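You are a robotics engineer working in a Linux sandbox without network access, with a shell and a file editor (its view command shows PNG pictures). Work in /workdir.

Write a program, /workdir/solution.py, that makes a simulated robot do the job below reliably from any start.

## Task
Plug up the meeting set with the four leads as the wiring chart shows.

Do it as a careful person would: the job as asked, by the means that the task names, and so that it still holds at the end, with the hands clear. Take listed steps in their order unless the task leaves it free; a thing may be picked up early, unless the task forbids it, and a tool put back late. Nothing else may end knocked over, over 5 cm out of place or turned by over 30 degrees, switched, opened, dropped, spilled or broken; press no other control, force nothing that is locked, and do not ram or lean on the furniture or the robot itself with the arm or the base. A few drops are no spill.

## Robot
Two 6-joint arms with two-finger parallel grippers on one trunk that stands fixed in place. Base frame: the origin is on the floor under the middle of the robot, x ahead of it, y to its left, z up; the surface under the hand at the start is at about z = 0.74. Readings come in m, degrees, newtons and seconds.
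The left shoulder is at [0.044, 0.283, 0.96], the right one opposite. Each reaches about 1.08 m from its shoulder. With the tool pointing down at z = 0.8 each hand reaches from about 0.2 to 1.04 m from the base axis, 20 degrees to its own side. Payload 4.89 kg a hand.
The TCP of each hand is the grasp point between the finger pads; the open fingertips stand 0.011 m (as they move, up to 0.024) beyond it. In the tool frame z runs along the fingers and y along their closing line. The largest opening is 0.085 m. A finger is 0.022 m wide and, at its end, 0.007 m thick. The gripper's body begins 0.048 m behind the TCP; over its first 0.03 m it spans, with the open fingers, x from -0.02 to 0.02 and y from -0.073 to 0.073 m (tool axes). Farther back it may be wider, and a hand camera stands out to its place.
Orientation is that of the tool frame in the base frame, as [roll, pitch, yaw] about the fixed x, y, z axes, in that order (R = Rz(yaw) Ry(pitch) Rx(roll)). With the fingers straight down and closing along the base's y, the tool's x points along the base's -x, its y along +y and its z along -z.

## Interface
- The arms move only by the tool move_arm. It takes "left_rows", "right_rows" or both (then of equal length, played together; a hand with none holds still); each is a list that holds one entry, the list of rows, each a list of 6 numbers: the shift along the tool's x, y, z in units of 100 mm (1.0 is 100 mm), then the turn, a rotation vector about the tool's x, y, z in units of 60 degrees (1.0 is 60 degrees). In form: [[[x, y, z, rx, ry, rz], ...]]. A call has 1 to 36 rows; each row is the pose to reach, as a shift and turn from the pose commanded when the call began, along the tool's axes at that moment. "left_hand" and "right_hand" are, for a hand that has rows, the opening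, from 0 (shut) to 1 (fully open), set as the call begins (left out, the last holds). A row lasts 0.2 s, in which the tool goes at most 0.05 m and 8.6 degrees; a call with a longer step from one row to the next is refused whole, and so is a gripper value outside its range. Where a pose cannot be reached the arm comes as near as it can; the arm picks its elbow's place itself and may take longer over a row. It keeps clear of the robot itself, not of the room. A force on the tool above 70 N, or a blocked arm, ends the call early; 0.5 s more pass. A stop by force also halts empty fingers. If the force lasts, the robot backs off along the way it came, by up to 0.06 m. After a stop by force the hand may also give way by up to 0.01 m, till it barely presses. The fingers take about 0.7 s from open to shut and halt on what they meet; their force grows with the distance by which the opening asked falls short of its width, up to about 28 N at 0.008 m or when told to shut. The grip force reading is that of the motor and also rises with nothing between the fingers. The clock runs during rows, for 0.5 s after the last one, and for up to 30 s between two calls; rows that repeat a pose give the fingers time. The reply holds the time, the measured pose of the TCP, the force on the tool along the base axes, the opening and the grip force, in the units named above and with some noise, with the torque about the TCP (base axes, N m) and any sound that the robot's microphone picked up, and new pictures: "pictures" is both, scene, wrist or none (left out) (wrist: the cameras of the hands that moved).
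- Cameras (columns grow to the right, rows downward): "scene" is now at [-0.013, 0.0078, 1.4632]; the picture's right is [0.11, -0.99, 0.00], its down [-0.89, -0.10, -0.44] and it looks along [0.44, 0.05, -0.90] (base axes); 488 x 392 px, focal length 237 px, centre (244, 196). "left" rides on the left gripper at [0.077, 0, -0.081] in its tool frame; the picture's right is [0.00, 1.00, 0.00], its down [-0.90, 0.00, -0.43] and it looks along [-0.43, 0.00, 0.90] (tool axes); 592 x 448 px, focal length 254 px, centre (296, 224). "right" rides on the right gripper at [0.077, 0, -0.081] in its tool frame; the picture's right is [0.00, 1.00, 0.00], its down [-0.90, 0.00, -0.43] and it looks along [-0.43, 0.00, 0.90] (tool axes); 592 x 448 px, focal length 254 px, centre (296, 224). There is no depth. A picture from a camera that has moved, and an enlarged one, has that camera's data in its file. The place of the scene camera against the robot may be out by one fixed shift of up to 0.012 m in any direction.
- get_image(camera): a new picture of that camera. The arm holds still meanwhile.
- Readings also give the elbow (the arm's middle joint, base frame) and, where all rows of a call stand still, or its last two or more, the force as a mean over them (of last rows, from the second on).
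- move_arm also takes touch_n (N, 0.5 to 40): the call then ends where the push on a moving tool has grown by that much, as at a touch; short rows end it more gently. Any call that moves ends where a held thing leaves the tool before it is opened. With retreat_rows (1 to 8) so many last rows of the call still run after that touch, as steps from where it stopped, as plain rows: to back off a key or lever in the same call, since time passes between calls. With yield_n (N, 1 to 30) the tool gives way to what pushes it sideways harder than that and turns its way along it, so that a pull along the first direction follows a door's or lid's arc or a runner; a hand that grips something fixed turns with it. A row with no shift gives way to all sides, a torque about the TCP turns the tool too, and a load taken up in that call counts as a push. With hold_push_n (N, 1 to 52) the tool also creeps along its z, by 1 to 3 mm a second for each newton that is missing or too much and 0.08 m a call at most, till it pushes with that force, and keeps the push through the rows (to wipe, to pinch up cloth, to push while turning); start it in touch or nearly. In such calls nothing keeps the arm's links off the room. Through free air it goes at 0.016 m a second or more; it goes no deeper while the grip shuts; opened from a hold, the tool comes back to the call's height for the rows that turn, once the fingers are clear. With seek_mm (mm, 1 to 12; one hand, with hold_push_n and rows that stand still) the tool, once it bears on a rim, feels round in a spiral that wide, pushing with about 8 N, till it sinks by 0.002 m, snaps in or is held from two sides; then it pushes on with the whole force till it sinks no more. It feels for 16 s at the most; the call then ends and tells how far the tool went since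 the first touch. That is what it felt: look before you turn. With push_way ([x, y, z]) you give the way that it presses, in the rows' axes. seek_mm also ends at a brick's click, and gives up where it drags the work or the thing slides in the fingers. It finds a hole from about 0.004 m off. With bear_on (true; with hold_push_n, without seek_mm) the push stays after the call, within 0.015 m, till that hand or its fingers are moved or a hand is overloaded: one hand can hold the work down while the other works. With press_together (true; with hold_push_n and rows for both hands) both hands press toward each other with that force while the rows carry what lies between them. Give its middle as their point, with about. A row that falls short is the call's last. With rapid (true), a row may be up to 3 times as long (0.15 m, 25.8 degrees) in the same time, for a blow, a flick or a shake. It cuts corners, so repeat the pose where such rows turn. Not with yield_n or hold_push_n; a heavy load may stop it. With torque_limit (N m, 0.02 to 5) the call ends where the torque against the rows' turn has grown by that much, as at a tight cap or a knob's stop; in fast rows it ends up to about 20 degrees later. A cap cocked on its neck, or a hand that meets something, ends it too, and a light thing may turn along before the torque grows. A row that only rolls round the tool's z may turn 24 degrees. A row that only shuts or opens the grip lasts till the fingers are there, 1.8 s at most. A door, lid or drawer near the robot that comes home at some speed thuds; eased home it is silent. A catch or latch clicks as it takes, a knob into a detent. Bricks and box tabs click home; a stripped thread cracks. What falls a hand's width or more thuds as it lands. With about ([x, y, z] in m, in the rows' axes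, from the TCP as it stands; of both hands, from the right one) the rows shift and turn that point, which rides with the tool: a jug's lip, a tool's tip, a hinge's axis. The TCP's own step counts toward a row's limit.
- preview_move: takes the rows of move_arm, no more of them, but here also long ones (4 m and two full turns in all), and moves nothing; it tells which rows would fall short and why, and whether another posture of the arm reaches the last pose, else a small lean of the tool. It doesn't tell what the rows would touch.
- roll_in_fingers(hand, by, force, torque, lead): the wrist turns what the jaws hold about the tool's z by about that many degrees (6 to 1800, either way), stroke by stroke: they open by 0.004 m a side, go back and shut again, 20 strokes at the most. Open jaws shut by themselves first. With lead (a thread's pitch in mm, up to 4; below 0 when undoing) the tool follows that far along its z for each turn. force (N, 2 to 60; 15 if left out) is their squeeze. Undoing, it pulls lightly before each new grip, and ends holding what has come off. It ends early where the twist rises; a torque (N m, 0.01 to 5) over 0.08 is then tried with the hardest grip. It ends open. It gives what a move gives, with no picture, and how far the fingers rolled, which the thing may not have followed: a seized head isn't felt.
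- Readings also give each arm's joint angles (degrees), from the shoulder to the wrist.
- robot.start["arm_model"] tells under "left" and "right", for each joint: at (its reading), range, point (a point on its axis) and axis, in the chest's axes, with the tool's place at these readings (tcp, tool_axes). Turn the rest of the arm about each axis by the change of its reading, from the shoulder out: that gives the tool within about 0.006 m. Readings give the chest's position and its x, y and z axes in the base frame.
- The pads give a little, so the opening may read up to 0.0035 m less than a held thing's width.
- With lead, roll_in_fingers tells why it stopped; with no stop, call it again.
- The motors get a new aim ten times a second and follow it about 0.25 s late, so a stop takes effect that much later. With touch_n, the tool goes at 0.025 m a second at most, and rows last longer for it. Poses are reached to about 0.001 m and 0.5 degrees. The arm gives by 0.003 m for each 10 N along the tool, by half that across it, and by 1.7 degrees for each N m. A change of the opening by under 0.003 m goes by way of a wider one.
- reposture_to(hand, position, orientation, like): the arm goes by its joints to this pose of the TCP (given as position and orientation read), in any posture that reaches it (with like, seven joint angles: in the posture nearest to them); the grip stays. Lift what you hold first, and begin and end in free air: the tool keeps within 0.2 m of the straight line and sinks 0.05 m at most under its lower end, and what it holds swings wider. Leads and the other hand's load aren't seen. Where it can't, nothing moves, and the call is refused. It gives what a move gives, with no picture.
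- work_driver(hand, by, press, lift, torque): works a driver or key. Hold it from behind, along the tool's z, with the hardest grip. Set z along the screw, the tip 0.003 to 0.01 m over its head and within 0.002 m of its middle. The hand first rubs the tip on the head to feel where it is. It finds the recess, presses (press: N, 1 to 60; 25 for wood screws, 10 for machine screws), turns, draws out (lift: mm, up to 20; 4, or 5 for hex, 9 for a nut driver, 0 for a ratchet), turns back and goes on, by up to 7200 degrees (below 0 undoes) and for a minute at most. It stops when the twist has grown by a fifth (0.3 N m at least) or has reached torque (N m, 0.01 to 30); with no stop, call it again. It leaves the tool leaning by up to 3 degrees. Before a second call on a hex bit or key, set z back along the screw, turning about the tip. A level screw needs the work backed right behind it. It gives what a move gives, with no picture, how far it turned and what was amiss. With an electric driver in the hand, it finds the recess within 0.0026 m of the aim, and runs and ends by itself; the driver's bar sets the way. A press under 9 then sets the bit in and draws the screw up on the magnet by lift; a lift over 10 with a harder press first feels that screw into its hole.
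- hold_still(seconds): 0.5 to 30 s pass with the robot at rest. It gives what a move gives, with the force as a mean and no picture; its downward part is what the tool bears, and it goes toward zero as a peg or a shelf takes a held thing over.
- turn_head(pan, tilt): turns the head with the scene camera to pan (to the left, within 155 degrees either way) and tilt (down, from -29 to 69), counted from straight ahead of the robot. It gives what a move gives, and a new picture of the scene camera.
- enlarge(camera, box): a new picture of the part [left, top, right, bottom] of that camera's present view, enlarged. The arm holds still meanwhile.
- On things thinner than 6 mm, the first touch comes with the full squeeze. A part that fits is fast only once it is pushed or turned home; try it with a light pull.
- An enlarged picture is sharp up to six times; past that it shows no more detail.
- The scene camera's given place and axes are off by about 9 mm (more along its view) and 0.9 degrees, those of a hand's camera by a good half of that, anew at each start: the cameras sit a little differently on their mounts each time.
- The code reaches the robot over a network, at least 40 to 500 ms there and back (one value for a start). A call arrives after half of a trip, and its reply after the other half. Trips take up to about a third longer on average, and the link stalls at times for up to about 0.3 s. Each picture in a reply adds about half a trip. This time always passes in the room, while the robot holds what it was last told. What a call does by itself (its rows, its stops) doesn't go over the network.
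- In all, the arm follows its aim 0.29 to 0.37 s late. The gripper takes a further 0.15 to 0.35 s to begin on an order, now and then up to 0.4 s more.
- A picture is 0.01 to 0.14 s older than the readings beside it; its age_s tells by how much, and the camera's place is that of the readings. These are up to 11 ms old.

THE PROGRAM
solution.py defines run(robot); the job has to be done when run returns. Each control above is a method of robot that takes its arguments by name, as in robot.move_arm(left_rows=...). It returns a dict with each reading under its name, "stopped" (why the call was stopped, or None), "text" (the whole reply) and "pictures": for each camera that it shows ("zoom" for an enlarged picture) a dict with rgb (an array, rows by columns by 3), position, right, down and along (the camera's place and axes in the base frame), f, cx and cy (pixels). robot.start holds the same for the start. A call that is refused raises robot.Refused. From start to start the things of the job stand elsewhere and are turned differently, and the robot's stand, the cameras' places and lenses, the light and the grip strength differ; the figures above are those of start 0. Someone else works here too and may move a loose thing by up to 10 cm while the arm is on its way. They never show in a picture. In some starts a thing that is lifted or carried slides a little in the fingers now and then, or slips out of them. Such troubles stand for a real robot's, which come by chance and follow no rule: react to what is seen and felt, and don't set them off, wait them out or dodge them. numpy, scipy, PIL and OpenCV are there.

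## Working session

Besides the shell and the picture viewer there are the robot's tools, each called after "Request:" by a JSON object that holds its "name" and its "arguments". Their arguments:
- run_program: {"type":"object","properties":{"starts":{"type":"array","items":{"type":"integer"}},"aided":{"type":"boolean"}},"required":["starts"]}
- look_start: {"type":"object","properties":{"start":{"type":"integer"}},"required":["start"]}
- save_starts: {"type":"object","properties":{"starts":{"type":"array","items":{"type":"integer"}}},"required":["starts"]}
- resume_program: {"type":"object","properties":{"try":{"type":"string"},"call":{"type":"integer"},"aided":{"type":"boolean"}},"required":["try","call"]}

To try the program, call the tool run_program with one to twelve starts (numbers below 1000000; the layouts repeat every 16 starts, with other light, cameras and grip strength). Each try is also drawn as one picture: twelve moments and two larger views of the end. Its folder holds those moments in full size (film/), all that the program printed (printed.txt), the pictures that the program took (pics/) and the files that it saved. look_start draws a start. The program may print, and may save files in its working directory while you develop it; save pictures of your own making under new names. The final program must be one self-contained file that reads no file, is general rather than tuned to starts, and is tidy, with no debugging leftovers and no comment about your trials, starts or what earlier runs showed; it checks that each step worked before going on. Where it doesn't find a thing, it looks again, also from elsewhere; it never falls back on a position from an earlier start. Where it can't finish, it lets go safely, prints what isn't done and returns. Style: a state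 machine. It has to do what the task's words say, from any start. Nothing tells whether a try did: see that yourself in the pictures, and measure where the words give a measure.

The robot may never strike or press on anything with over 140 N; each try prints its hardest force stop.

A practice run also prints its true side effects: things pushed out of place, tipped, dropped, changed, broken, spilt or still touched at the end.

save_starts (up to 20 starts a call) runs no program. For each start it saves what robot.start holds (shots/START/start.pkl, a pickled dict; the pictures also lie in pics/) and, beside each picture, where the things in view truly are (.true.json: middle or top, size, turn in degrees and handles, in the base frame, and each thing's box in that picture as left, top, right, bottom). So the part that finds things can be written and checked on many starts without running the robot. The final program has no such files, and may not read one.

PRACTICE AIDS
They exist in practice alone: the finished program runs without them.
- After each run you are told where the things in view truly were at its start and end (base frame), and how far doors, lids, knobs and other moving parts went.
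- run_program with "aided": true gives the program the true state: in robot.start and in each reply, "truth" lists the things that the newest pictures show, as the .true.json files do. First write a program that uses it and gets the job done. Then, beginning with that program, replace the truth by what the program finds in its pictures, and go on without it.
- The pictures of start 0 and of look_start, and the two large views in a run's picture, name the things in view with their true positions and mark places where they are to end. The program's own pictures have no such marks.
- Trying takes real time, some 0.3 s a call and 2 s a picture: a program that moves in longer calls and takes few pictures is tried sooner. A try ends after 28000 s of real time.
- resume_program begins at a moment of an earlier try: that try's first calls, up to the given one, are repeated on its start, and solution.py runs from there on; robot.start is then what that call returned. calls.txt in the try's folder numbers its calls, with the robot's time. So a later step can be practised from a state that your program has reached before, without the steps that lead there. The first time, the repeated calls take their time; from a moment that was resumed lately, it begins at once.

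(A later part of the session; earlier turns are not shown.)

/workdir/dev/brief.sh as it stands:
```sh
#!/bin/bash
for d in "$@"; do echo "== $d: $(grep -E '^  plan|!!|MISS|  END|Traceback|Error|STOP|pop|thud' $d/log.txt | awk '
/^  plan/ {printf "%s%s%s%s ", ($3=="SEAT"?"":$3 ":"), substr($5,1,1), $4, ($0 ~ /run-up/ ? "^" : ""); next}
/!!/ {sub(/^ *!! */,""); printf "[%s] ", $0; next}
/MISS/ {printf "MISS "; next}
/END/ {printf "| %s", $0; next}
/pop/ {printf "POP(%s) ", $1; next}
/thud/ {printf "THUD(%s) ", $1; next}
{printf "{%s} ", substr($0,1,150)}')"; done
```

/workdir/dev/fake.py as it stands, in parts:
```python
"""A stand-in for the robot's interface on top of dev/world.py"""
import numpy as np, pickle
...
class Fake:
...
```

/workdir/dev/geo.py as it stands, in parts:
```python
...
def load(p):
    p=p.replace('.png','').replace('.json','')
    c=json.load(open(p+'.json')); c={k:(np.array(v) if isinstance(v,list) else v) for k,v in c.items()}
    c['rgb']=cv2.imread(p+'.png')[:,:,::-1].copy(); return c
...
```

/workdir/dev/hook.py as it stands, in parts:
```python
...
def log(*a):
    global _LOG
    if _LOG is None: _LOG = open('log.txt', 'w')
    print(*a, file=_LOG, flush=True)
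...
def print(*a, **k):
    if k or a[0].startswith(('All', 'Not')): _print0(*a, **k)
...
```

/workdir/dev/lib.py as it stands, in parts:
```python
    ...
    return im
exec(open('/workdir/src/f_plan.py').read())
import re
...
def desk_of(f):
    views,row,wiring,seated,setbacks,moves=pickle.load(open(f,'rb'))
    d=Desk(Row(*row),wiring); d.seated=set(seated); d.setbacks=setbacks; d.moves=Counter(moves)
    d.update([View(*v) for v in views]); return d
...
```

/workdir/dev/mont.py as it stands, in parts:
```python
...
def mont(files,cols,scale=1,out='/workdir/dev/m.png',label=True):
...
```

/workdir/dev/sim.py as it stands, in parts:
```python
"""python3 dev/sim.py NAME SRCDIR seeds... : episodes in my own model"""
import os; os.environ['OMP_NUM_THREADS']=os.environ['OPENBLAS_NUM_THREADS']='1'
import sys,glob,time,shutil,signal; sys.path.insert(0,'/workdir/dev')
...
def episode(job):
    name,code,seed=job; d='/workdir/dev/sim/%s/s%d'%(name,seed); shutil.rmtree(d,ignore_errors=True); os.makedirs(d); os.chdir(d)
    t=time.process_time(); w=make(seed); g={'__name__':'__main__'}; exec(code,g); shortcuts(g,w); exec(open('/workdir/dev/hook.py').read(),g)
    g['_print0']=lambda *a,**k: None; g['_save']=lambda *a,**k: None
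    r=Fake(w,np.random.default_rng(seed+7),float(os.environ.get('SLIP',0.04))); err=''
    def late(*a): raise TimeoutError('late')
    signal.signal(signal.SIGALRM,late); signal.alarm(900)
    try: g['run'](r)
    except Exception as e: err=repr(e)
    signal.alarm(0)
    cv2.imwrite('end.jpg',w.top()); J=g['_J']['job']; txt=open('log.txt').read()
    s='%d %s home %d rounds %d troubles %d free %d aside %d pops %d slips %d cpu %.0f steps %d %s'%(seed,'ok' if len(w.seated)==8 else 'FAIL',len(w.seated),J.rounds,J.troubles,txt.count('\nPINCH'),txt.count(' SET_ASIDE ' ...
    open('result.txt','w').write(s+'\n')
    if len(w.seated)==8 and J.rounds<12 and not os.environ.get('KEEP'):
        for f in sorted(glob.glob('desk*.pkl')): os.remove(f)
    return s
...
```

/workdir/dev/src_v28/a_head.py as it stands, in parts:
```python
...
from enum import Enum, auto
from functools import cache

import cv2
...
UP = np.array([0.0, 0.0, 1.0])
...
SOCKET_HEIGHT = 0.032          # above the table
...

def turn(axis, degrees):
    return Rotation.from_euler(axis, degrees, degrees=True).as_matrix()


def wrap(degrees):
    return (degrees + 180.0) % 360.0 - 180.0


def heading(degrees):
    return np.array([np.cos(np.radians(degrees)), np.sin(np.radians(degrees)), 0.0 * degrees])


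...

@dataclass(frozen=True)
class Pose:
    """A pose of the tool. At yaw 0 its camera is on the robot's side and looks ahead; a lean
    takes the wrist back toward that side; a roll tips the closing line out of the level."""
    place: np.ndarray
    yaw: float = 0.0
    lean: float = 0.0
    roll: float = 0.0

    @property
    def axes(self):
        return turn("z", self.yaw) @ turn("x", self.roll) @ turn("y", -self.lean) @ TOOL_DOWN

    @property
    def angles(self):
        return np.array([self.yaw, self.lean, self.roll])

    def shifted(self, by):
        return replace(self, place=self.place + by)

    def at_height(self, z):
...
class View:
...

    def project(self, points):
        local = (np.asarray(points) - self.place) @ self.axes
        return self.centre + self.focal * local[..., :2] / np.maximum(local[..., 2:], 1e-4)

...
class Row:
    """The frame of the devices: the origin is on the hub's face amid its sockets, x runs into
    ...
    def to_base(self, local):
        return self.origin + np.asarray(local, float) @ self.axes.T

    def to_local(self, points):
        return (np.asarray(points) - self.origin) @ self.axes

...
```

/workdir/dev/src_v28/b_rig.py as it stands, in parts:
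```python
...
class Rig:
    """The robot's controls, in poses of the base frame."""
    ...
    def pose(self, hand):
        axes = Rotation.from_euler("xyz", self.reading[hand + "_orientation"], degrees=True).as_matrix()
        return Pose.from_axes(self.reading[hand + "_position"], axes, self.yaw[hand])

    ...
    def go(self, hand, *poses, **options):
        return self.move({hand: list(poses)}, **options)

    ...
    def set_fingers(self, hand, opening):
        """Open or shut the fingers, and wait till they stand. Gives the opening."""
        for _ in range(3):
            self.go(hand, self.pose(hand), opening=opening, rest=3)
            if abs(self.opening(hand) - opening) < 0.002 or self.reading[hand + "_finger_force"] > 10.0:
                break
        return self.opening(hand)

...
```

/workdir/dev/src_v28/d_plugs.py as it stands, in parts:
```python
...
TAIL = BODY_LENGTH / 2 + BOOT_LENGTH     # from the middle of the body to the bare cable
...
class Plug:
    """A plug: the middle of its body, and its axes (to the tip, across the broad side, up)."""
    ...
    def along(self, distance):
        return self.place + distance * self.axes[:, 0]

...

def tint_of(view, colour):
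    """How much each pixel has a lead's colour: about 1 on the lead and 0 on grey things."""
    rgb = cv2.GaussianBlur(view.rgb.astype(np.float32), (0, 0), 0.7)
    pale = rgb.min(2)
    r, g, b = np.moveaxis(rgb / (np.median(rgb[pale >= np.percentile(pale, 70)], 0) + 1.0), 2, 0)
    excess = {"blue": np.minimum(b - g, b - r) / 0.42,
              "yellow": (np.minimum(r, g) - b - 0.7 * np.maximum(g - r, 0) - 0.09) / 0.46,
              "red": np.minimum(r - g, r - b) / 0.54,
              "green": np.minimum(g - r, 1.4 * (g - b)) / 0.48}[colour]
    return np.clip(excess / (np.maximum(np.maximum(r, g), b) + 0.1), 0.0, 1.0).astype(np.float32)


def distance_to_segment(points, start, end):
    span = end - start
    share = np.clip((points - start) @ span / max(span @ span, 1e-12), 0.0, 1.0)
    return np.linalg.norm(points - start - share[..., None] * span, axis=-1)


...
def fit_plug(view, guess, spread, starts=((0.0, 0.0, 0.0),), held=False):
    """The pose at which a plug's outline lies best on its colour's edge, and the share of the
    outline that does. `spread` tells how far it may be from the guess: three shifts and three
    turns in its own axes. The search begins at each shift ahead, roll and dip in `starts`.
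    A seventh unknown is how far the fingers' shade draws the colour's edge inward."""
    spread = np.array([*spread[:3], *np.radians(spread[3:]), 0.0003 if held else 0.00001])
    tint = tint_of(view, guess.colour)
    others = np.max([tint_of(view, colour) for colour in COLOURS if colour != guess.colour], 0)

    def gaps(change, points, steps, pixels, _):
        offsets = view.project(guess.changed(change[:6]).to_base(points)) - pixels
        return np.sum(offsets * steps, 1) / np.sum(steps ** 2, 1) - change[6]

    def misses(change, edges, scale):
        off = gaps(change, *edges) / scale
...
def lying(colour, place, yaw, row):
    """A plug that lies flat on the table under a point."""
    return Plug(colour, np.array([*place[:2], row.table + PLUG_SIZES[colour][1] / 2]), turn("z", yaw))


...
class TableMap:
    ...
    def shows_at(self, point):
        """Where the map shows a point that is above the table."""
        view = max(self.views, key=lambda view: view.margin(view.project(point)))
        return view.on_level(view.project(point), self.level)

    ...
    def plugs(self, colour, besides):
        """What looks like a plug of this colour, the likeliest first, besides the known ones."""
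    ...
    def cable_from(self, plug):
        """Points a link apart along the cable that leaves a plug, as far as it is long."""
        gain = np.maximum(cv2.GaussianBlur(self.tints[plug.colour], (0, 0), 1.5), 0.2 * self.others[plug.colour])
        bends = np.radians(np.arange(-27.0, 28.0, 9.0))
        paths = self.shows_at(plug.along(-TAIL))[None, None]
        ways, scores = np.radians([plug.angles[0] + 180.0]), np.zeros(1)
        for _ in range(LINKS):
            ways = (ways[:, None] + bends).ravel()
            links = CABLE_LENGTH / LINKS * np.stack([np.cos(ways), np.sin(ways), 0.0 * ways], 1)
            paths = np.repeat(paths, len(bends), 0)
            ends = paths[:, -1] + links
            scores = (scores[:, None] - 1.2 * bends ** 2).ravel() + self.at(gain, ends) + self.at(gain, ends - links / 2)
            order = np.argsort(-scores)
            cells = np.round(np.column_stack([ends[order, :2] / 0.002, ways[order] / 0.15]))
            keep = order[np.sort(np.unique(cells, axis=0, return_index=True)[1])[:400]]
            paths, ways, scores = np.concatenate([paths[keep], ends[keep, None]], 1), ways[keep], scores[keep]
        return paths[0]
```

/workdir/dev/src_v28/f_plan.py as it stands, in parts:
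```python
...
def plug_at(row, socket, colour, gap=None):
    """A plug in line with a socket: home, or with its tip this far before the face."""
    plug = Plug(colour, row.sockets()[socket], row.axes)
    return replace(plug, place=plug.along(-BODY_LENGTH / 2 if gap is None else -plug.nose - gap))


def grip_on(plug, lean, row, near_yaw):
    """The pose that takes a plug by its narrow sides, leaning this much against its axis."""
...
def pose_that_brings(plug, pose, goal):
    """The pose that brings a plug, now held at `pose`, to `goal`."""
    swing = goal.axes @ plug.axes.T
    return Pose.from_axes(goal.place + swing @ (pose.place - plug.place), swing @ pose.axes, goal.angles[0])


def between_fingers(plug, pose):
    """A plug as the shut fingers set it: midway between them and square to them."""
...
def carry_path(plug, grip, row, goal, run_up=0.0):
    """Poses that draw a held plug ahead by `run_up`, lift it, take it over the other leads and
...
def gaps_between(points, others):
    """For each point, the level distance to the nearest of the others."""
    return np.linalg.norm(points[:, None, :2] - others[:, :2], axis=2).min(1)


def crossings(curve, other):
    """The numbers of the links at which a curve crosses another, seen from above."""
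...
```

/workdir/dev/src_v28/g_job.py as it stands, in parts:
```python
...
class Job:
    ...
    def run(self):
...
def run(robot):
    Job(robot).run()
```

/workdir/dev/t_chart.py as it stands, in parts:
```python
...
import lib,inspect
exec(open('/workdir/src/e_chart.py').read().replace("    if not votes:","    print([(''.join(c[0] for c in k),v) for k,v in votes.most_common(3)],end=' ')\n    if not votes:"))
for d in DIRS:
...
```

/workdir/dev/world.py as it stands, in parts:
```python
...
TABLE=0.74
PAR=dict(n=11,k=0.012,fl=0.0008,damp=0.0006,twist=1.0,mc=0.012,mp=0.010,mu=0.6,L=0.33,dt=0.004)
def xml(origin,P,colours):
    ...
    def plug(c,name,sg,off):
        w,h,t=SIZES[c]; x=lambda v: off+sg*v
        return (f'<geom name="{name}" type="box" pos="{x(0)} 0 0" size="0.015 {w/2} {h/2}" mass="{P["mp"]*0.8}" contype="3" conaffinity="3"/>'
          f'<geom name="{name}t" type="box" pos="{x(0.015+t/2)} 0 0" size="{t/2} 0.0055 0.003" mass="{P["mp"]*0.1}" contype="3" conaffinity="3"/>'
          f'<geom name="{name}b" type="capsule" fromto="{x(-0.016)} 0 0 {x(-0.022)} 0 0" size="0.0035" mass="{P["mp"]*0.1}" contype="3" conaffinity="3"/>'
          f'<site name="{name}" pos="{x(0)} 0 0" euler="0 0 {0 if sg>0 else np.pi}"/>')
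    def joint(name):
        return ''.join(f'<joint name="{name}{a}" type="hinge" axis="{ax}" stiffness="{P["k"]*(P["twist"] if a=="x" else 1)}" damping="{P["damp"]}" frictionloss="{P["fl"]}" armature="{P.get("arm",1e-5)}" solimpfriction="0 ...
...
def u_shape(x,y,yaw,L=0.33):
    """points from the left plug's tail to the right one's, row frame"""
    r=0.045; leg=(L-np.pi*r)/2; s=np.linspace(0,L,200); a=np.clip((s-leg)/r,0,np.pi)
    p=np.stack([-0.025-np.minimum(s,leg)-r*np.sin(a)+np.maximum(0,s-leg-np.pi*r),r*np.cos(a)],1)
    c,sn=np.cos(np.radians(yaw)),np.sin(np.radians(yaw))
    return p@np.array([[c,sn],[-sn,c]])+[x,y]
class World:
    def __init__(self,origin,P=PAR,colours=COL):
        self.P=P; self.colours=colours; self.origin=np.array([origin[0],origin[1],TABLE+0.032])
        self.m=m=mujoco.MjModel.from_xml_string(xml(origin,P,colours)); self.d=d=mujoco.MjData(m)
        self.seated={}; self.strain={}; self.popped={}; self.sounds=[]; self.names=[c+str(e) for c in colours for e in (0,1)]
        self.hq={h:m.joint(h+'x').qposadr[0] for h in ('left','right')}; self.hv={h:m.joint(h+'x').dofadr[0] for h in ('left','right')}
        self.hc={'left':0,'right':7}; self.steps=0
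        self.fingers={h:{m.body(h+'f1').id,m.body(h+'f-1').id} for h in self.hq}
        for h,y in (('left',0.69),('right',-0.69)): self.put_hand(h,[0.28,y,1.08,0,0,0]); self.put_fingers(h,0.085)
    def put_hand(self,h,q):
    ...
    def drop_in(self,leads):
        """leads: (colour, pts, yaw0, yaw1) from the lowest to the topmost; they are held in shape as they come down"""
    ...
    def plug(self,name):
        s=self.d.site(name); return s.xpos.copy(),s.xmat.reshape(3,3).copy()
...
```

```bash
cd /workdir && sed -i "s/g\['_print0'\]=lambda \*a,\*\*k: None; /g['_print0']=lambda *a,**k: k and print(*a,**k); /" dev/sim.py && cat > dev/t_x.py <<'E'
exec(open('/workdir/dev/lib.py').read())
from multiprocessing import Pool
def one(d):
    fs=sorted(glob.glob(d+'/desk*.pkl')); txt=open(d+'/log.txt').read(); out=[]
    blocks=txt.split('\nCHOOSE')[1:]
    if len(blocks)!=len(fs): return out
    prev=None
    for i,(f,b) in enumerate(list(zip(fs,blocks))[:7]):
        D=desk_of(f)
        if prev:
            P,m=prev; c=m[3]; k=int(m[2])
            if c in P.leads and c in D.leads and len(P.leads[c].loose)==2 and k in D.seated:
                a,z=P.leads[c],D.leads[c]
                if not any(len(crossings(a.line,o.line)) or len(crossings(z.line,o.line)) for o in P.leads.values() if o is not a):
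                    T=lambda p:(P.row.to_local(p.place),p.angles[0]-P.row.yaw)
                    out.append(dict(run=d,n=i,c=c,k=k,lean=float(m[4]),before=(P.row.to_local(a.cable),{s:T(p) for s,p in a.plugs.items()}),after=(P.row.to_local(z.cable),{s:T(p) for s,p in z.plugs.items()}),eye=P.row.to_local(D.map.views[0].place),cam=len(D.map.views[0].rgb)))
        m=re.search(r'  plan #\d+ (SEAT) (\d) (\w+) .*(?:left|right) (\S+) yaw',b)
        prev=(D,m) if m and '!!' not in b and 'MISS' not in b else None
    return out
with Pool(2) as p: R=sum(p.map(one,sorted(glob.glob('/workdir/runs/01[56]_*')+glob.glob('/workdir/runs/022_*')+glob.glob('/workdir/runs/02[78]_*'))),[])
pickle.dump(R,open('/workdir/dev/moves.pkl','wb')); print(len(R))
for r in R: o=[s for s in r['before'][1] if s!=r['k']][0]; print(r['run'][-12:],r['n'],r['c'],r['k'],r['cam'],np.round(r['before'][1][r['k']][0][:2]*1000),np.round(r['before'][1][o][0][:2]*1000),round(r['before'][1][o][1]),'->',np.round(r['after'][1][o][0][:2]*1000),round(r['after'][1][o][1]))
E
OMP_NUM_THREADS=1 timeout 570 python3 dev/t_x.py
```

```text
17
s/015_start5 5 blue 2 392 [-27. 111.] [-35. 202.] 23 -> [-36. 199.] 15
/016_start10 4 green 7 392 [ -24. -122.] [-70. -44.] 30 -> [-73. -58.] 45
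/016_start10 6 red 4 392 [-166.  -79.] [-198. -163.] -22 -> [-188. -168.] -75
/016_start13 6 green 5 392 [-55. -42.] [ -19. -126.] 23 -> [ -20. -127.] 23
s/016_start8 3 red 4 392 [ -29. -173.] [ -73. -251.] -30 -> [ -75. -237.] -53
/022_start19 4 green 5 392 [-88. -50.] [ -88. -141.] 0 -> [ -67. -161.] -15
/022_start21 1 green 5 392 [-24.  -7.] [-46. -93.] -15 -> [ -33. -107.] 15
/022_start23 1 blue 2 392 [-27.  -4.] [-35.  87.] 8 -> [-40.  92.] -30
/022_start23 2 yellow 3 392 [-71. 212.] [-70. 300.] 0 -> [-91. 230.] 53
/022_start23 4 green 5 392 [-51. -51.] [ -45. -142.] 0 -> [ -45. -142.] 0
/027_start24 5 red 4 392 [ -31. -176.] [ -66. -219.] 7 -> [ -58. -213.] -38
/027_start30 5 yellow 3 392 [-115.   95.] [-82. 171.] -8 -> [-77. 164.] 30
/028_start41 6 yellow 3 392 [-112.  172.] [-56. 246.] -30 -> [-63. 223.] 45
/028_start42 5 yellow 3 392 [-168.  233.] [-154.  273.] 37 -> [-159.  238.] 75
/028_start46 4 green 5 392 [-116.  -33.] [-123. -125.] -8 -> [-123. -125.] -8
/028_start47 4 blue 2 392 [-47.  74.] [-45. 163.] 0 -> [-46. 162.] 0
/028_start47 6 yellow 3 392 [-166.  230.] [-105.  284.] -22 -> [-114.  254.] 60
```

```bash
cd /workdir && sed -i 's/if not any(len(crossings(a.line,o.line)) or len(crossings(z.line,o.line)) for o in P.leads.values() if o is not a):/if not any(x==c for x,_ in P.pile):/' dev/t_x.py && OMP_NUM_THREADS=1 timeout 570 python3 dev/t_x.py | head -1
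cat > dev/fit_world.py <<'E'
import os; os.environ['OMP_NUM_THREADS']=os.environ['OPENBLAS_NUM_THREADS']='1'
exec(open('/workdir/dev/lib.py').read())
import fake, world
from fake import Fake, World, PAR
R=pickle.load(open('/workdir/dev/moves.pkl','rb'))
def replay(job):
    r,P=job; c,k=r['c'],r['k']; w=World((0.55,0.0),P,(c,)); row=Row(w.origin.copy(),0.0)
    cable,pl=r['before']; a,b=sorted(pl); A,B=[lying(c,row.to_base(pl[s][0]),pl[s][1],row) for s in (a,b)]
    pts=row.to_base(cable); u=np.linspace(0,1,len(pts))[:,None]; pts=pts+(1-u)*(A.along(-TAIL)-pts[0])+u*(B.along(-TAIL)-pts[-1])
    if r['n']==1 and abs(pl[a][1]-pl[b][1])<10: pts=world.u_shape(*((A.place+B.place)/2)[:2],np.degrees(np.arctan2(*(A.place-B.place)[1::-1]))-90)
    w.drop_in([(c,pts[:,:2],pl[a][1],pl[b][1])]); w.d.time+=5
    me,other=(c+'0',c+'1') if k==a else (c+'1',c+'0'); o=a+b-k
    rig=Rig(Fake(w,np.random.default_rng(0))); plug=Plug(c,*w.plug(me)); grip=grip_on(plug,r['lean'],row,0.0); h='right'
    try:
        rig.go(h,grip.shifted(0.12*UP),opening=plug.width+0.008); rig.go(h,grip,stride=0.05); rig.set_fingers(h,0.0)
        held=between_fingers(plug,rig.pose(h)),rig.pose(h)
        rig.go(h,*carry_path(held[0],rig.pose(h),row,plug_at(row,k,c,0.02)),stride=0.02,rest=2)
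        held=Plug(c,*w.plug(me)),rig.pose(h)
        rig.go(h,pose_that_brings(*held,plug_at(row,k,c,0.007)),stride=0.01); rig.go(h,pose_that_brings(*held,plug_at(row,k,c,-0.015)),stride=0.003,touch=20); rig.go(h,rig.pose(h),rest=3)
    except Trouble as e: return 9.0,None,str(e)
    p=Plug(c,*w.plug(other)); want=r['after'][1][o]
    sim=w.cable(c); sim=row.to_local(np.linspace(sim[:-1],sim[1:],6).transpose(1,0,2).reshape(-1,3)); eye=r['eye']; lev=0.006-SOCKET_HEIGHT
    sim=eye+(sim-eye)*((lev-eye[2])/(sim[:,2:]-eye[2]))
    e1=np.linalg.norm(row.to_local(p.place)[:2]-want[0][:2]); e2=abs(wrap(p.angles[0]-want[1])); e3=gaps_between(r['after'][0],sim).mean()
    return np.log1p((e1/0.012)**2)+np.log1p((e2/15)**2)+np.log1p((e3/0.005)**2),(e1*1000,e2,e3*1000),(sim,row.to_local(p.place),p.angles[0])
def score(pool,P,sub=R):
    out=pool.map(replay,[(r,P) for r in sub],1); ok=[o[1] for o in out if o[1]]
    return np.mean([o[0] for o in out]),np.round(np.mean(ok,0),1) if ok else None,len(out)-len(ok),out
def picture(out,sub=R):
    ims=[]
    for r,o in zip(sub,out):
        im=np.full((300,420,3),255,np.uint8); y0=(r['after'][0][:,1].mean()+r['before'][0][:,1].mean())/2
        P=lambda p:(int(210-(p[1]-y0)*1000),int(10-p[0]*1000))
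        for cab,col in ((r['before'][0],(190,190,190)),(r['after'][0],(0,0,0))): cv2.polylines(im,[np.array([P(p) for p in cab])],False,col,2)
        for p,y in r['after'][1].values(): cv2.arrowedLine(im,P(p),P(p+0.03*heading(y)),(0,0,0),2)
        if o[1]: cv2.polylines(im,[np.array([P(p) for p in o[2][0]])],False,(0,0,255),2); cv2.arrowedLine(im,P(o[2][1]),P(o[2][1]+0.03*heading(o[2][2])),(0,0,255),2)
        ims.append(im)
    mont(ims,7,0.52)
if __name__=='__main__':
    from multiprocessing import Pool
    with Pool(2) as pool:
        for a in sys.argv[1:]:
            t=time.time(); s=score(pool,dict(PAR,**eval('dict(%s)'%a))); print(a,s[:3],'%.0fs'%(time.time()-t),set(o[2] for o in s[3] if not o[1]),flush=True)
        picture(s[3])
E
timeout 400 python3 dev/fit_world.py ""
```

```text
Still running in the background as job /tmp/bash_jobs.1000/8af0dbdd7e83 (pid 7312).
```

View /workdir/dev/m.png

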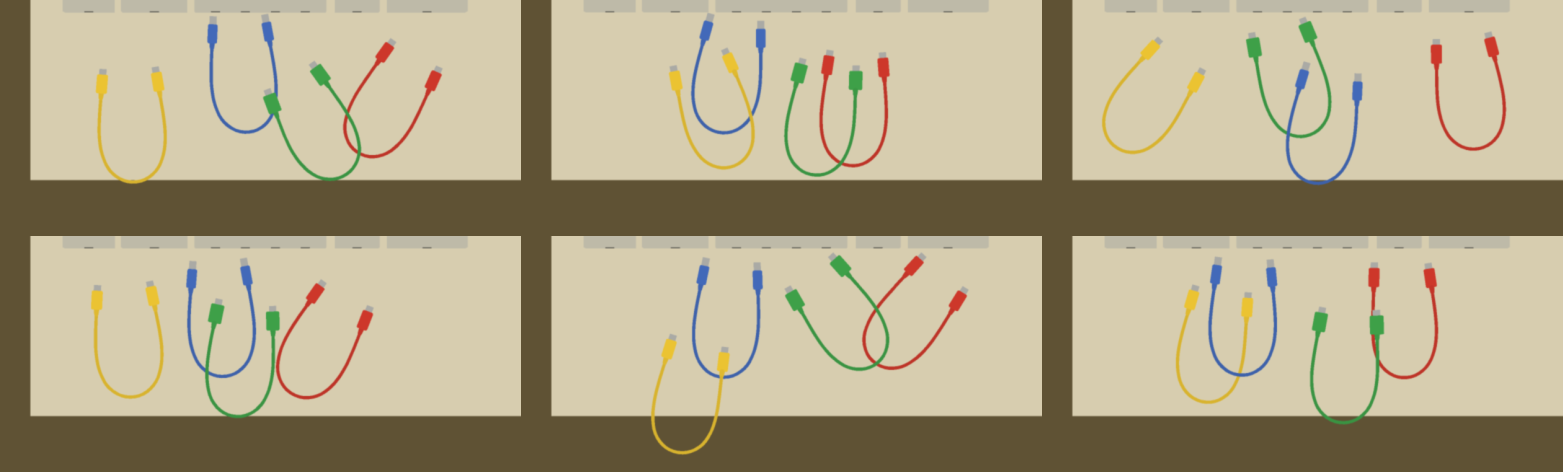

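```bash
cat /tmp/bash_jobs.1000/8af0dbdd7e83/stdout; tail -5 /tmp/bash_jobs.1000/8af0dbdd7e83/stderr
```

```text
 (np.float64(4.211599482790829), array([25.9, 15.4, 13.4]), 0) 26s set()
```

View /workdir/dev/m.png

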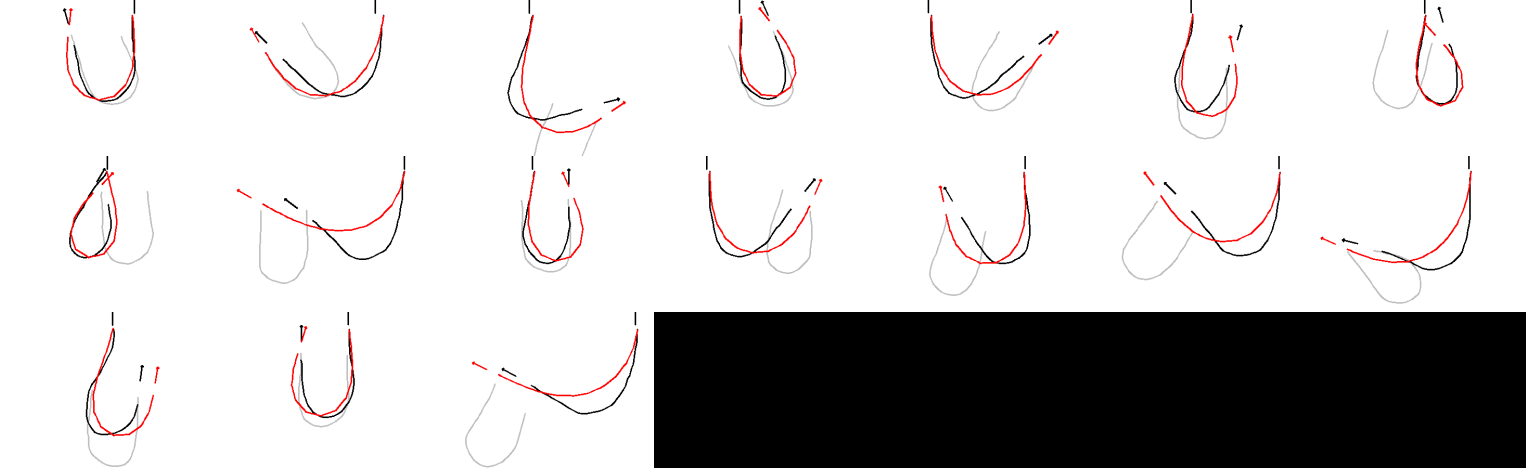

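```bash
cd /workdir && python3 - <<'E'
s=open('dev/world.py').read()
s=s.replace("""        for h,y in (('left',0.69)""","""        n=P['n']; a=np.clip((np.arange(n)+0.5)*P['L']/n-(P['L']-np.pi*0.045)/2,0,np.pi*0.045)/0.045
        for c in colours:
            i=m.joint(c).qposadr[0]; m.qpos_spring[i+7:i+7+3*(n+1):3]=P.get('rest',0)*np.diff([0,*a,np.pi])
        for h,y in (('left',0.69)""")
open('dev/world.py','w').write(s)
E
(OMP_NUM_THREADS=1 nohup python3 dev/t_x.py > dev/moves.txt 2>&1 &) ; timeout 560 python3 dev/fit_world.py "rest=1" "rest=1,fl=0.0" "rest=0,fl=0.004" "rest=0,k=0.004,fl=0.002" "rest=1,k=0.03" "rest=1,k=0.005,fl=0.0003" "rest=1"
```

```text
rest=1 (np.float64(2.264050758508697), array([15.7,  4.4,  7.9]), 0) 49s set()
rest=1,fl=0.0 (np.float64(2.5074659984978673), array([17.3,  3.9,  8.8]), 0) 40s set()
rest=0,fl=0.004 (np.float64(3.4436859339443395), array([28.6,  5.6,  9.7]), 0) 32s set()
rest=0,k=0.004,fl=0.002 (np.float64(3.247764945059063), array([23.3,  8.8, 10.8]), 0) 37s set()
rest=1,k=0.03 (np.float64(2.2364144541678375), array([18.9,  5.8,  6.3]), 0) 39s set()
rest=1,k=0.005,fl=0.0003 (np.float64(3.398145517886504), array([18.4, 11.1, 12.9]), 0) 61s set()
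rest=1 (np.float64(2.264050758508697), array([15.7,  4.4,  7.9]), 0) 49s set()
```

View /workdir/dev/m.png

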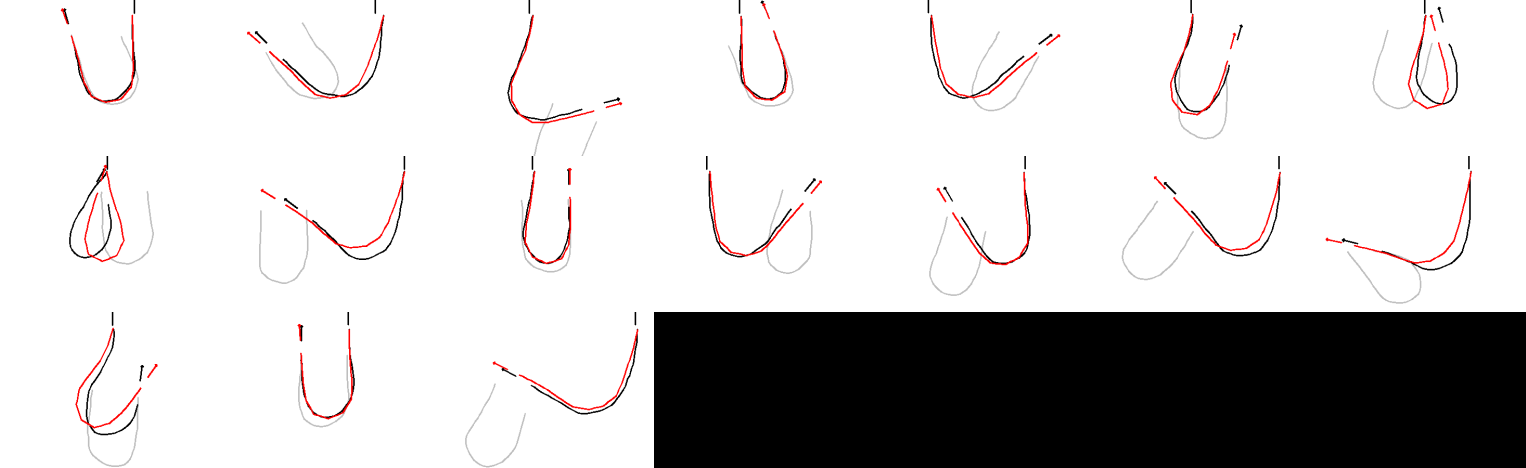

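```bash
cd /workdir && while pgrep -f dev/t_x.py >/dev/null; do sleep 5; done; head -1 dev/moves.txt; sed -i 's/^PAR=dict(n=11,k=0.012,fl=0.0008,damp=0.0006,twist=1.0,mc=0.012,mp=0.010,mu=0.6,L=0.33,/PAR=dict(rest=1.0,n=11,k=0.02,fl=0.0008,damp=0.0006,twist=1.0,mc=0.012,mp=0.010,mu=0.6,L=0.32,/' dev/world.py; cat > dev/fit2.py <<'E'
exec(open('/workdir/dev/fit_world.py').read().split("if __name__")[0])
from multiprocessing import Pool
sub=R[::2]
with Pool(2) as pool:
    P=dict(PAR); best=score(pool,P,sub); print(best[:3],flush=True)
    for rnd,f in enumerate((1.7,1.3)):
        for key in ('k','fl','mu','mp','mc','twist','damp','L'):
            for g in (f,1/f):
                moved=False
                while True:
                    Q=dict(P); Q[key]=P[key]*(g if key!='L' else g**0.05); s=score(pool,Q,sub); print(key,round(Q[key],5),s[:3],flush=True)
                    if s[0]<best[0]-0.02: P,best,moved=Q,s,True
                    else: break
                if moved: break
        print(P,flush=True)
    picture(best[3],sub)
E
nohup python3 dev/fit2.py > dev/fit2.txt 2>&1 &
sleep 120; cat dev/fit2.txt
```

```text
73
(np.float64(2.1030460702759135), array([16.7,  5.2,  7.3]), 0)
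k 0.034 (np.float64(3.9264058377778066), array([34.5,  6.1, 11.1]), 0)
```

```bash
cd /workdir && cat > dev/t_prof.py <<'E'
import sys; sys.path.insert(0,'/workdir/dev')
import sim,glob,cProfile,pstats
code=''.join(open(f).read() for f in sorted(glob.glob('/workdir/src/[a-z]_*.py')))
cProfile.run('print(sim.episode(("t",code,int(sys.argv[1]))))','/tmp/prof')
p=pstats.Stats('/tmp/prof'); p.sort_stats('cumtime').print_stats('<string>|fake|world|mj_step',45)
E
KEEP=1 timeout 560 python3 dev/t_prof.py 3 | cut -c1-130 | grep -v '^$'; dev/brief.sh dev/sim/t/s3; cat dev/fit2.txt
```

```text
3 ok home 8 rounds 10 troubles 0 free 0 aside 2 pops 0 slips 0 cpu 107 steps 30153 
Tue Dec 22 01:54:25 2026    /tmp/prof
         6889957 function calls (6856917 primitive calls) in 163.196 seconds
   Ordered by: cumulative time
   List reduced from 1343 to 207 due to restriction <'<string>|fake|world|mj_step'>
   List reduced from 207 to 45 due to restriction <45>
   ncalls  tottime  percall  cumtime  percall filename:lineno(function)
       10    0.007    0.001   46.978    4.698 <string>:1049(update)
       81    4.943    0.061   39.137    0.483 <string>:659(cable_from)
     3546   38.032    0.011   38.032    0.011 {built-in method mujoco._functions.mj_step}
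       10    0.000    0.000   27.391    2.739 <string>:1439(choose)
       10    0.002    0.000   20.889    2.089 <string>:1108(easy_plans)
      132    0.015    0.000   20.620    0.156 <string>:1125(ways_aside)
       32    0.006    0.000   19.461    0.608 <string>:548(fit_plug)
      248    7.409    0.030   18.398    0.074 <string>:470(tint_of)
21799/123    0.945    0.000   17.766    0.144 <string>:1017(orders)
    10679    2.620    0.000   17.600    0.002 <string>:607(at)
    83340    1.829    0.000   15.596    0.000 <string>:1005(step)
       50    1.745    0.035   12.592    0.252 <string>:624(plugs)
       22    0.003    0.000   12.353    0.562 <string>:1300(can_take)
       22    0.017    0.001   11.229    0.510 <string>:1084(run_up)
     8577    0.133    0.000   10.563    0.001 <string>:1001(pair_cost)
       20    0.329    0.016   10.384    0.519 <string>:592(__init__)
       32    0.015    0.000    8.117    0.254 <string>:565(fitted)
    27714    3.289    0.000    6.852    0.000 <string>:165(to_local)
       10    0.001    0.000    6.502    0.650 <string>:1313(find_way)
     9033    0.434    0.000    6.477    0.001 <string>:943(entanglement)
    12077    0.589    0.000    5.751    0.000 <string>:932(hindrance)
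    64063    4.361    0.000    5.456    0.000 <string>:48(turn)
    34190    0.080    0.000    3.929    0.000 <string>:154(axes)
      171    0.171    0.001    3.901    0.023 <string>:1146(free_spots)
    11042    0.213    0.000    3.879    0.000 <string>:812(crossings)
    22084    2.279    0.000    3.355    0.000 <string>:814(straddled)
     8480    0.405    0.000    3.182    0.000 <string>:561(misses)
     5396    0.040    0.000    3.174    0.001 <string>:996(<lambda>)
     8512    0.378    0.000    2.779    0.000 <string>:557(gaps)
    17849    0.428    0.000    2.690    0.000 /workdir/dev/world.py:144(poly)
    15298    0.338    0.000    2.516    0.000 <string>:926(shading)
    31393    0.761    0.000    2.426    0.000 <string>:807(gaps_between)
       10    0.513    0.051    2.405    0.241 <string>:38(_map_image)
    34504    0.406    0.000    2.276    0.000 <string>:890(line_from)
    10129    2.127    0.000    2.135    0.000 <string>:113(project)
     32/4    0.008    0.000    1.983    0.496 <string>:24(fit_plug)
     32/4    0.001    0.000    1.968    0.492 /workdir/dev/fake.py:88(fit_plug)
       20    0.000    0.000    1.968    0.098 <string>:1068(orders)
      396    0.062    0.000    1.945    0.005 <string>:786(bent_cable)
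      192    0.216    0.001    1.828    0.010 <string>:529(edges_of)
      156    0.310    0.002    1.722    0.011 <string>:223(rows)
      477    0.369    0.001    1.542    0.003 <string>:125(margin)
      524    0.212    0.000    1.530    0.003 <string>:129(sample)
     4416    0.014    0.000    1.501    0.000 <string>:1159(<genexpr>)
      500    0.006    0.000    1.468    0.003 <string>:995(<lambda>)
== dev/sim/t/s3: SET_ASIDE:b2 y3 y1 b0^ b2 g5 r4 SET_ASIDE:r6 g7 r6^ |   END [0, 1, 2, 3, 4, 5, 6, 7] rounds 10 troubles 0 calls 210 t 237
(np.float64(2.1030460702759135), array([16.7,  5.2,  7.3]), 0)
k 0.034 (np.float64(3.9264058377778066), array([34.5,  6.1, 11.1]), 0)
k 0.01176 (np.float64(3.498990593767177), array([27.9,  6.3, 11.8]), 0)
fl 0.00136 (np.float64(2.1787416607897114), array([17.4,  5.5,  7.3]), 0)
fl 0.00047 (np.float64(2.1887287153774464), array([17.7,  5.3,  7.4]), 0)
```

```bash
cd /workdir && sed -n '/^def overlaps\|^class Desk/,/def pinches/p' dev/src_v15/f_plan.py | head -190; grep -n "^def \|^class " dev/src_v15/f_plan.py | tr '\n' ' '
```

```text
class Desk:
    """What is known of the leads, and what is best done with them next."""
    EASY = 1.2

    def __init__(self, row, wiring):
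        self.row, self.wiring = row, wiring
        self.seated = set()
        self.map = None
        self.ends = []
        self.leads = {}
        self.setbacks = []
        self.moves = Counter()

    def seated_plugs(self):
        return [plug_at(self.row, socket, self.wiring[socket]) for socket in self.seated]

    def update(self, views):
        """Find the loose plugs and the cables. `leads` then holds, for each lead whose plugs are
        both seen, how it lies and will lie, by the set of its sockets that are still empty."""
        self.map = TableMap(views, self.row)
        self.ends, self.leads = [], {}
        for colour in COLOURS:
            pair = [k for k, wanted in enumerate(self.wiring) if wanted == colour]
            free = [k for k in pair if k not in self.seated]
            loose = [plug for plug in self.map.plugs(colour, self.seated_plugs()) if self.on_table(plug.place)][:len(free)]
            if loose and len(free) == 2:
                headings = headings_along(self.map.cable_from(loose[0]))
                free = free if headings[-1] > headings[0] else free[::-1]
            plugs = {k: plug_at(self.row, k, colour) for k in pair if k in self.seated} | dict(zip(free, loose))
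            self.ends += [End(colour, k, plugs.get(k), plugs.get(sum(pair) - k), sum(pair) - k) for k in free]
            if len(plugs) == 2:
                cable = self.map.cable_from(plugs[pair[0]]) if pair[1] in free else self.map.cable_from(plugs[pair[1]])[::-1]
                stages = [Lead(plugs, frozenset(free), cable)]
                for stage in stages:
                    stages += [after_seating(self.row, stage, k) for k in stage.loose]
                self.leads[colour] = {stage.loose: stage for stage in stages}

    def on_table(self, point):
        local = self.row.to_local(point)[:2]
        return bool(np.all((local > FREE_TABLE[0]) & (local < FREE_TABLE[1])))

    def clear(self, points, margin=0.002):
        """Whether these points keep off the devices and out from under the plugs that are home."""
        seated = [(-TAIL - 0.022, *(SOCKET_PLACES[k] + PLUG_SIZES[self.wiring[k]][0] * np.array([-0.5, 0.5])), 0.007)
                  for k in self.seated]
        front, right, left, top = np.array([*FIXTURES, *seated]).T
        x, y, z = self.row.to_local(points).T[..., None]
        return not np.any((x > front - margin) & (y > right - margin) & (y < left + margin) & (z < top + margin))

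    def fits(self, poses, opening):
        """Whether a hand can go through these poses."""
        steps = [step for one, other in zip(poses, poses[1:]) for step in one.steps_to(other, 0.02, 15.0)]
        return all(self.clear(hand_points(pose, opening)) for pose in (poses[0], *steps))

    def note_setback(self, plan):
        self.setbacks.append((plan.work is Work.FREE, plan.end.socket, plan.grip.place))

    def setbacks_at(self, end, place, by_cable=False):
        return sum(by_cable == was_cable and end.socket == socket and np.linalg.norm((place - there)[:2]) < 0.02
                   for was_cable, socket, there in self.setbacks)

    def taking_cost(self, end):
        beside, over = crowding(end.plug, self.map, PLAY)
        return 7.0 * beside + 20.0 * over + 1.1 * self.setbacks_at(end, end.plug.place)

    def order_costs(self):
        """For each empty socket: how troublesome the rest of the job will be if it is done next."""
        def stage(colour, empty):
            return frozenset(k for k in empty if self.wiring[k] == colour)

        @cache
        def own_cost(socket, loose):
            lead = self.leads[self.wiring[socket]][loose]
            other = sum(lead.plugs) - socket
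            place = lead.plugs[socket].place
            if other not in loose:
                return 3.0 * shading(self.row, other, place) + 1.5 * (not self.on_table(place))
            gap = self.row.to_local(lead.plugs[other].place)[1] - SOCKET_PLACES[socket]
            return np.interp(gap * np.sign(socket - other), (0.0, 0.06, 0.11, 0.27, 0.36), (2.5, 0.6, 0.0, 0.0, 1.2))

        @cache
        def cost_from(socket, loose, colour, its_loose):
            stages = self.leads[self.wiring[socket]]
            lead, now, other = stages[loose], stages[max(stages, key=len)], self.leads[colour][its_loose]
            way = 1 if socket == min(lead.plugs) else -1
            cable = lead.cable[::way]
            on_top = other.doubt or self.map.at(self.map.tints[colour], now.cable).max() > 0.45
            crossing = way_along(cable)[gaps_between(cable, other.cable) < 0.008].min(initial=1.0)
            dragging = np.interp(crossing, (0.08, 0.30), (1.3 if its_loose else 0.3, 0.0)) if on_top else 0.0
            return hindrance(self.row, lead.plugs[socket], lead.doubt, other) + dragging + 0.25 * (len(its_loose) == 1)

        @cache
        def total(socket, empty):
            loose = stage(self.wiring[socket], empty)
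            rest = empty - {socket}
            return (own_cost(socket, loose) + min((total(k, rest) for k in rest), default=0.0)
                    + sum(cost_from(socket, loose, colour, stage(colour, empty))
                          for colour in self.leads if colour != self.wiring[socket]))

        empty = frozenset(end.socket for end in self.ends if end.colour in self.leads)
        return {socket: total(socket, empty) for socket in empty}

    def easy_plans(self):
        """Plugs that can be taken home as they lie, each after those that it would bury."""
        order = self.order_costs()
        ready = [end for end in self.ends if end.socket in order and self.taking_cost(end) < self.EASY]
        for end in sorted(ready, key=lambda end: order[end.socket] + self.taking_cost(end)):
            for other in ready:
                if other.colour != end.colour and self.moves[other.socket] < 2 and shading(self.row, end.socket, other.plug.place) > 0.4:
                    yield Plan(Work.SET_ASIDE, other)
            yield Plan(Work.SEAT, end)

    def hard_plans(self):
        """Everything else that could be done, the most promising first."""
        options = [(self.taking_cost(end), Plan(Work.SEAT, end)) for end in self.ends if end.plug]
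        for end in self.ends:
            options += [(1.7 + 0.7 * self.moves[end.socket] + 12.0 * rest, Plan(Work.FREE, end, grip, path))
                        for rest, grip, path in self.pinches(end)]
        return [plan for _, plan in sorted(options, key=lambda option: option[0])]

    def free_spots(self, end, start):
        """Places to lay an end's plug on where it can be taken again, the best first, each with
        the way that its cable will run."""
        partner = end.partner or plug_at(self.row, end.partner_socket, end.colour)
        anchor = self.row.to_local(partner.place)
        clearing = level_points(np.linspace(-0.03, 0.03, 13), np.linspace(-0.03, 0.03, 13))
        done = [stages[frozenset()] for colour, stages in self.leads.items() if colour != end.colour]
        spots = []
        for x, y in itertools.product(np.arange(-0.17, -0.06, 0.02), np.arange(-0.32, 0.30, 0.015)):
            spot = lying(end.colour, self.row.to_base([x, y, 0.0]), self.row.yaw, self.row)
            gap = end.outward * (y - anchor[1])
            if gap > 0.04 and np.hypot(x - anchor[0], gap) < 0.26:
                cost = (25.0 * self.map.cover(spot.place + clearing, but=end.colour)
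                        + sum(hindrance(self.row, spot, 0.012, lead) for lead in done)
                        + 10.0 * np.linalg.norm((spot.place - start)[:2]) + 25.0 * max(0.0, 0.085 - gap))
                spots.append((cost, spot.place))
        for _, place in sorted(spots, key=lambda item: item[0])[:25]:
            cable, yaw = bent_cable(partner, place, end.outward)
            yield lying(end.colour, place, yaw, self.row), cable

    def pinches(self, end):
20:def aim(target, yaw, lean, distance): 27:def plug_at(row, socket, colour, gap=None): 33:def grip_on(plug, lean, row, near_yaw): 42:def pose_that_brings(plug, pose, goal): 48:def between_fingers(plug, pose): 57:def carry_path(plug, grip, row, goal): 68:def bent_cable(start, place, side, yaw=None): 85:def gaps_between(points, others): 90:def way_along(curve): 94:def headings_along(curve): 100:def finger_marks(place, yaw, inner, outer): 106:def crowding(plug, table, play): 114:def tethered(pose, root, length): 121:def hand_points(pose, opening): 134:class End: 150:class Lead: 158:class Work(Enum): 165:class Plan: 176:def shading(row, socket, place): 182:def hindrance(row, plug, doubt, other): 195:def after_seating(row, lead, socket): 212:class Desk: 
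```

```bash
cd /workdir && cat dev/fit2.txt && python3 - <<'E'
import re
def sub(f,a,b,n=1):
    s=open(f).read(); assert s.count(a)>=1,(f,a); open(f,'w').write(s.replace(a,b) if n==0 else s.replace(a,b,n))
A,C,D,E,F='src/a_head.py','src/c_set.py','src/d_plugs.py','src/e_chart.py','src/f_plan.py'
sub(A,'from functools import cache\n','from functools import cache, cached_property\n')
sub(A,'''def turn(axis, degrees):
    return Rotation.from_euler(axis, degrees, degrees=True).as_matrix()
''','''def turn(axis, degrees):
    return cv2.Rodrigues(np.radians(degrees) * np.eye(3)["xyz".index(axis)])[0]
''')
sub(A,'''    @property
    def axes(self):
        return turn("z", self.yaw) @''','''    @cached_property
    def axes(self):
        return turn("z", self.yaw) @''')
sub(A,'''    @property
    def axes(self):
        return turn("z", self.yaw)
''','''    @cached_property
    def axes(self):
        return turn("z", self.yaw)
''')
sub(A,'''    def project(self, points):''','''    @cached_property
    def tints(self):
        """For each lead's colour, how much each pixel has it: about 1 on the lead, 0 on grey things."""
        rgb = cv2.GaussianBlur(self.rgb.astype(np.float32), (0, 0), 0.7)
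        sparse = rgb[::3, ::3]
        pale = sparse.min(2)
        r, g, b = cv2.split(rgb / (np.median(sparse[pale >= np.percentile(pale, 70)], 0) + 1.0))
        excess = {"blue": np.minimum(b - g, b - r) / 0.42,
                  "yellow": (np.minimum(r, g) - b - 0.7 * np.maximum(g - r, 0) - 0.09) / 0.46,
                  "red": np.minimum(r - g, r - b) / 0.54,
                  "green": np.minimum(g - r, 1.4 * (g - b)) / 0.48}
        light = np.maximum(np.maximum(r, g), b) + 0.1
        return {colour: np.clip(amount / light, 0.0, 1.0) for colour, amount in excess.items()}

    def project(self, points):''')
s=open(D).read(); i=s.index('def tint_of'); j=s.index('def distance_to_segment'); open(D,'w').write(s[:i]+s[j:])
sub(D,'tint_of(view, guess.colour)','view.tints[guess.colour]'); sub(D,'tint_of(view, colour)','view.tints[colour]',0); sub(E,'tint_of(view, colour)','view.tints[colour]')
sub(D,'''@dataclass(frozen=True)
class Plug:''','''@dataclass(frozen=True, eq=False)
class Plug:''')
sub(D,'''    @property
    def angles(self):
        """Heading''','''    @cached_property
    def angles(self):
        """Heading''')
sub(D,'''            cells = np.round(np.column_stack([ends[order, :2] / 0.002, ways[order] / 0.15]))
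            keep = order[np.sort(np.unique(cells, axis=0, return_index=True)[1])[:400]]''','''            cells = np.round(np.column_stack([ends[order, :2] / 0.002, ways[order] / 0.15])) @ [1e8, 1e4, 1.0]
            keep = order[np.sort(np.unique(cells, return_index=True)[1])[:400]]''')
sub(D,'''        paths = self.shows_at(plug.along(-TAIL))[None, None]
''','''        ends, trail = self.shows_at(plug.along(-TAIL))[None], []
''')
sub(D,'''            paths = np.repeat(paths, len(bends), 0)
            ends = paths[:, -1] + links
''','''            trail.append(np.repeat(ends, len(bends), 0))
''')
E
sed -n '/def cable_from/,$p' src/d_plugs.py
```

```text
(np.float64(2.1030460702759135), array([16.7,  5.2,  7.3]), 0)
k 0.034 (np.float64(3.9264058377778066), array([34.5,  6.1, 11.1]), 0)
k 0.01176 (np.float64(3.498990593767177), array([27.9,  6.3, 11.8]), 0)
fl 0.00136 (np.float64(2.1787416607897114), array([17.4,  5.5,  7.3]), 0)
fl 0.00047 (np.float64(2.1887287153774464), array([17.7,  5.3,  7.4]), 0)
    def cable_from(self, plug):
        """Points a link apart along the cable that leaves a plug, as far as it is long."""
        gain = np.maximum(cv2.GaussianBlur(self.tints[plug.colour], (0, 0), 1.5), 0.2 * self.others[plug.colour])
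        bends = np.radians(np.arange(-27.0, 28.0, 9.0))
        ends, trail = self.shows_at(plug.along(-TAIL))[None], []
        ways, scores = np.radians([plug.angles[0] + 180.0]), np.zeros(1)
        for _ in range(LINKS):
            ways = (ways[:, None] + bends).ravel()
            links = CABLE_LENGTH / LINKS * np.stack([np.cos(ways), np.sin(ways), 0.0 * ways], 1)
            trail.append(np.repeat(ends, len(bends), 0))
            scores = (scores[:, None] - 1.2 * bends ** 2).ravel() + self.at(gain, ends) + self.at(gain, ends - links / 2)
            order = np.argsort(-scores)
            cells = np.round(np.column_stack([ends[order, :2] / 0.002, ways[order] / 0.15])) @ [1e8, 1e4, 1.0]
            keep = order[np.sort(np.unique(cells, return_index=True)[1])[:400]]
            paths, ways, scores = np.concatenate([paths[keep], ends[keep, None]], 1), ways[keep], scores[keep]
        return paths[0]
```

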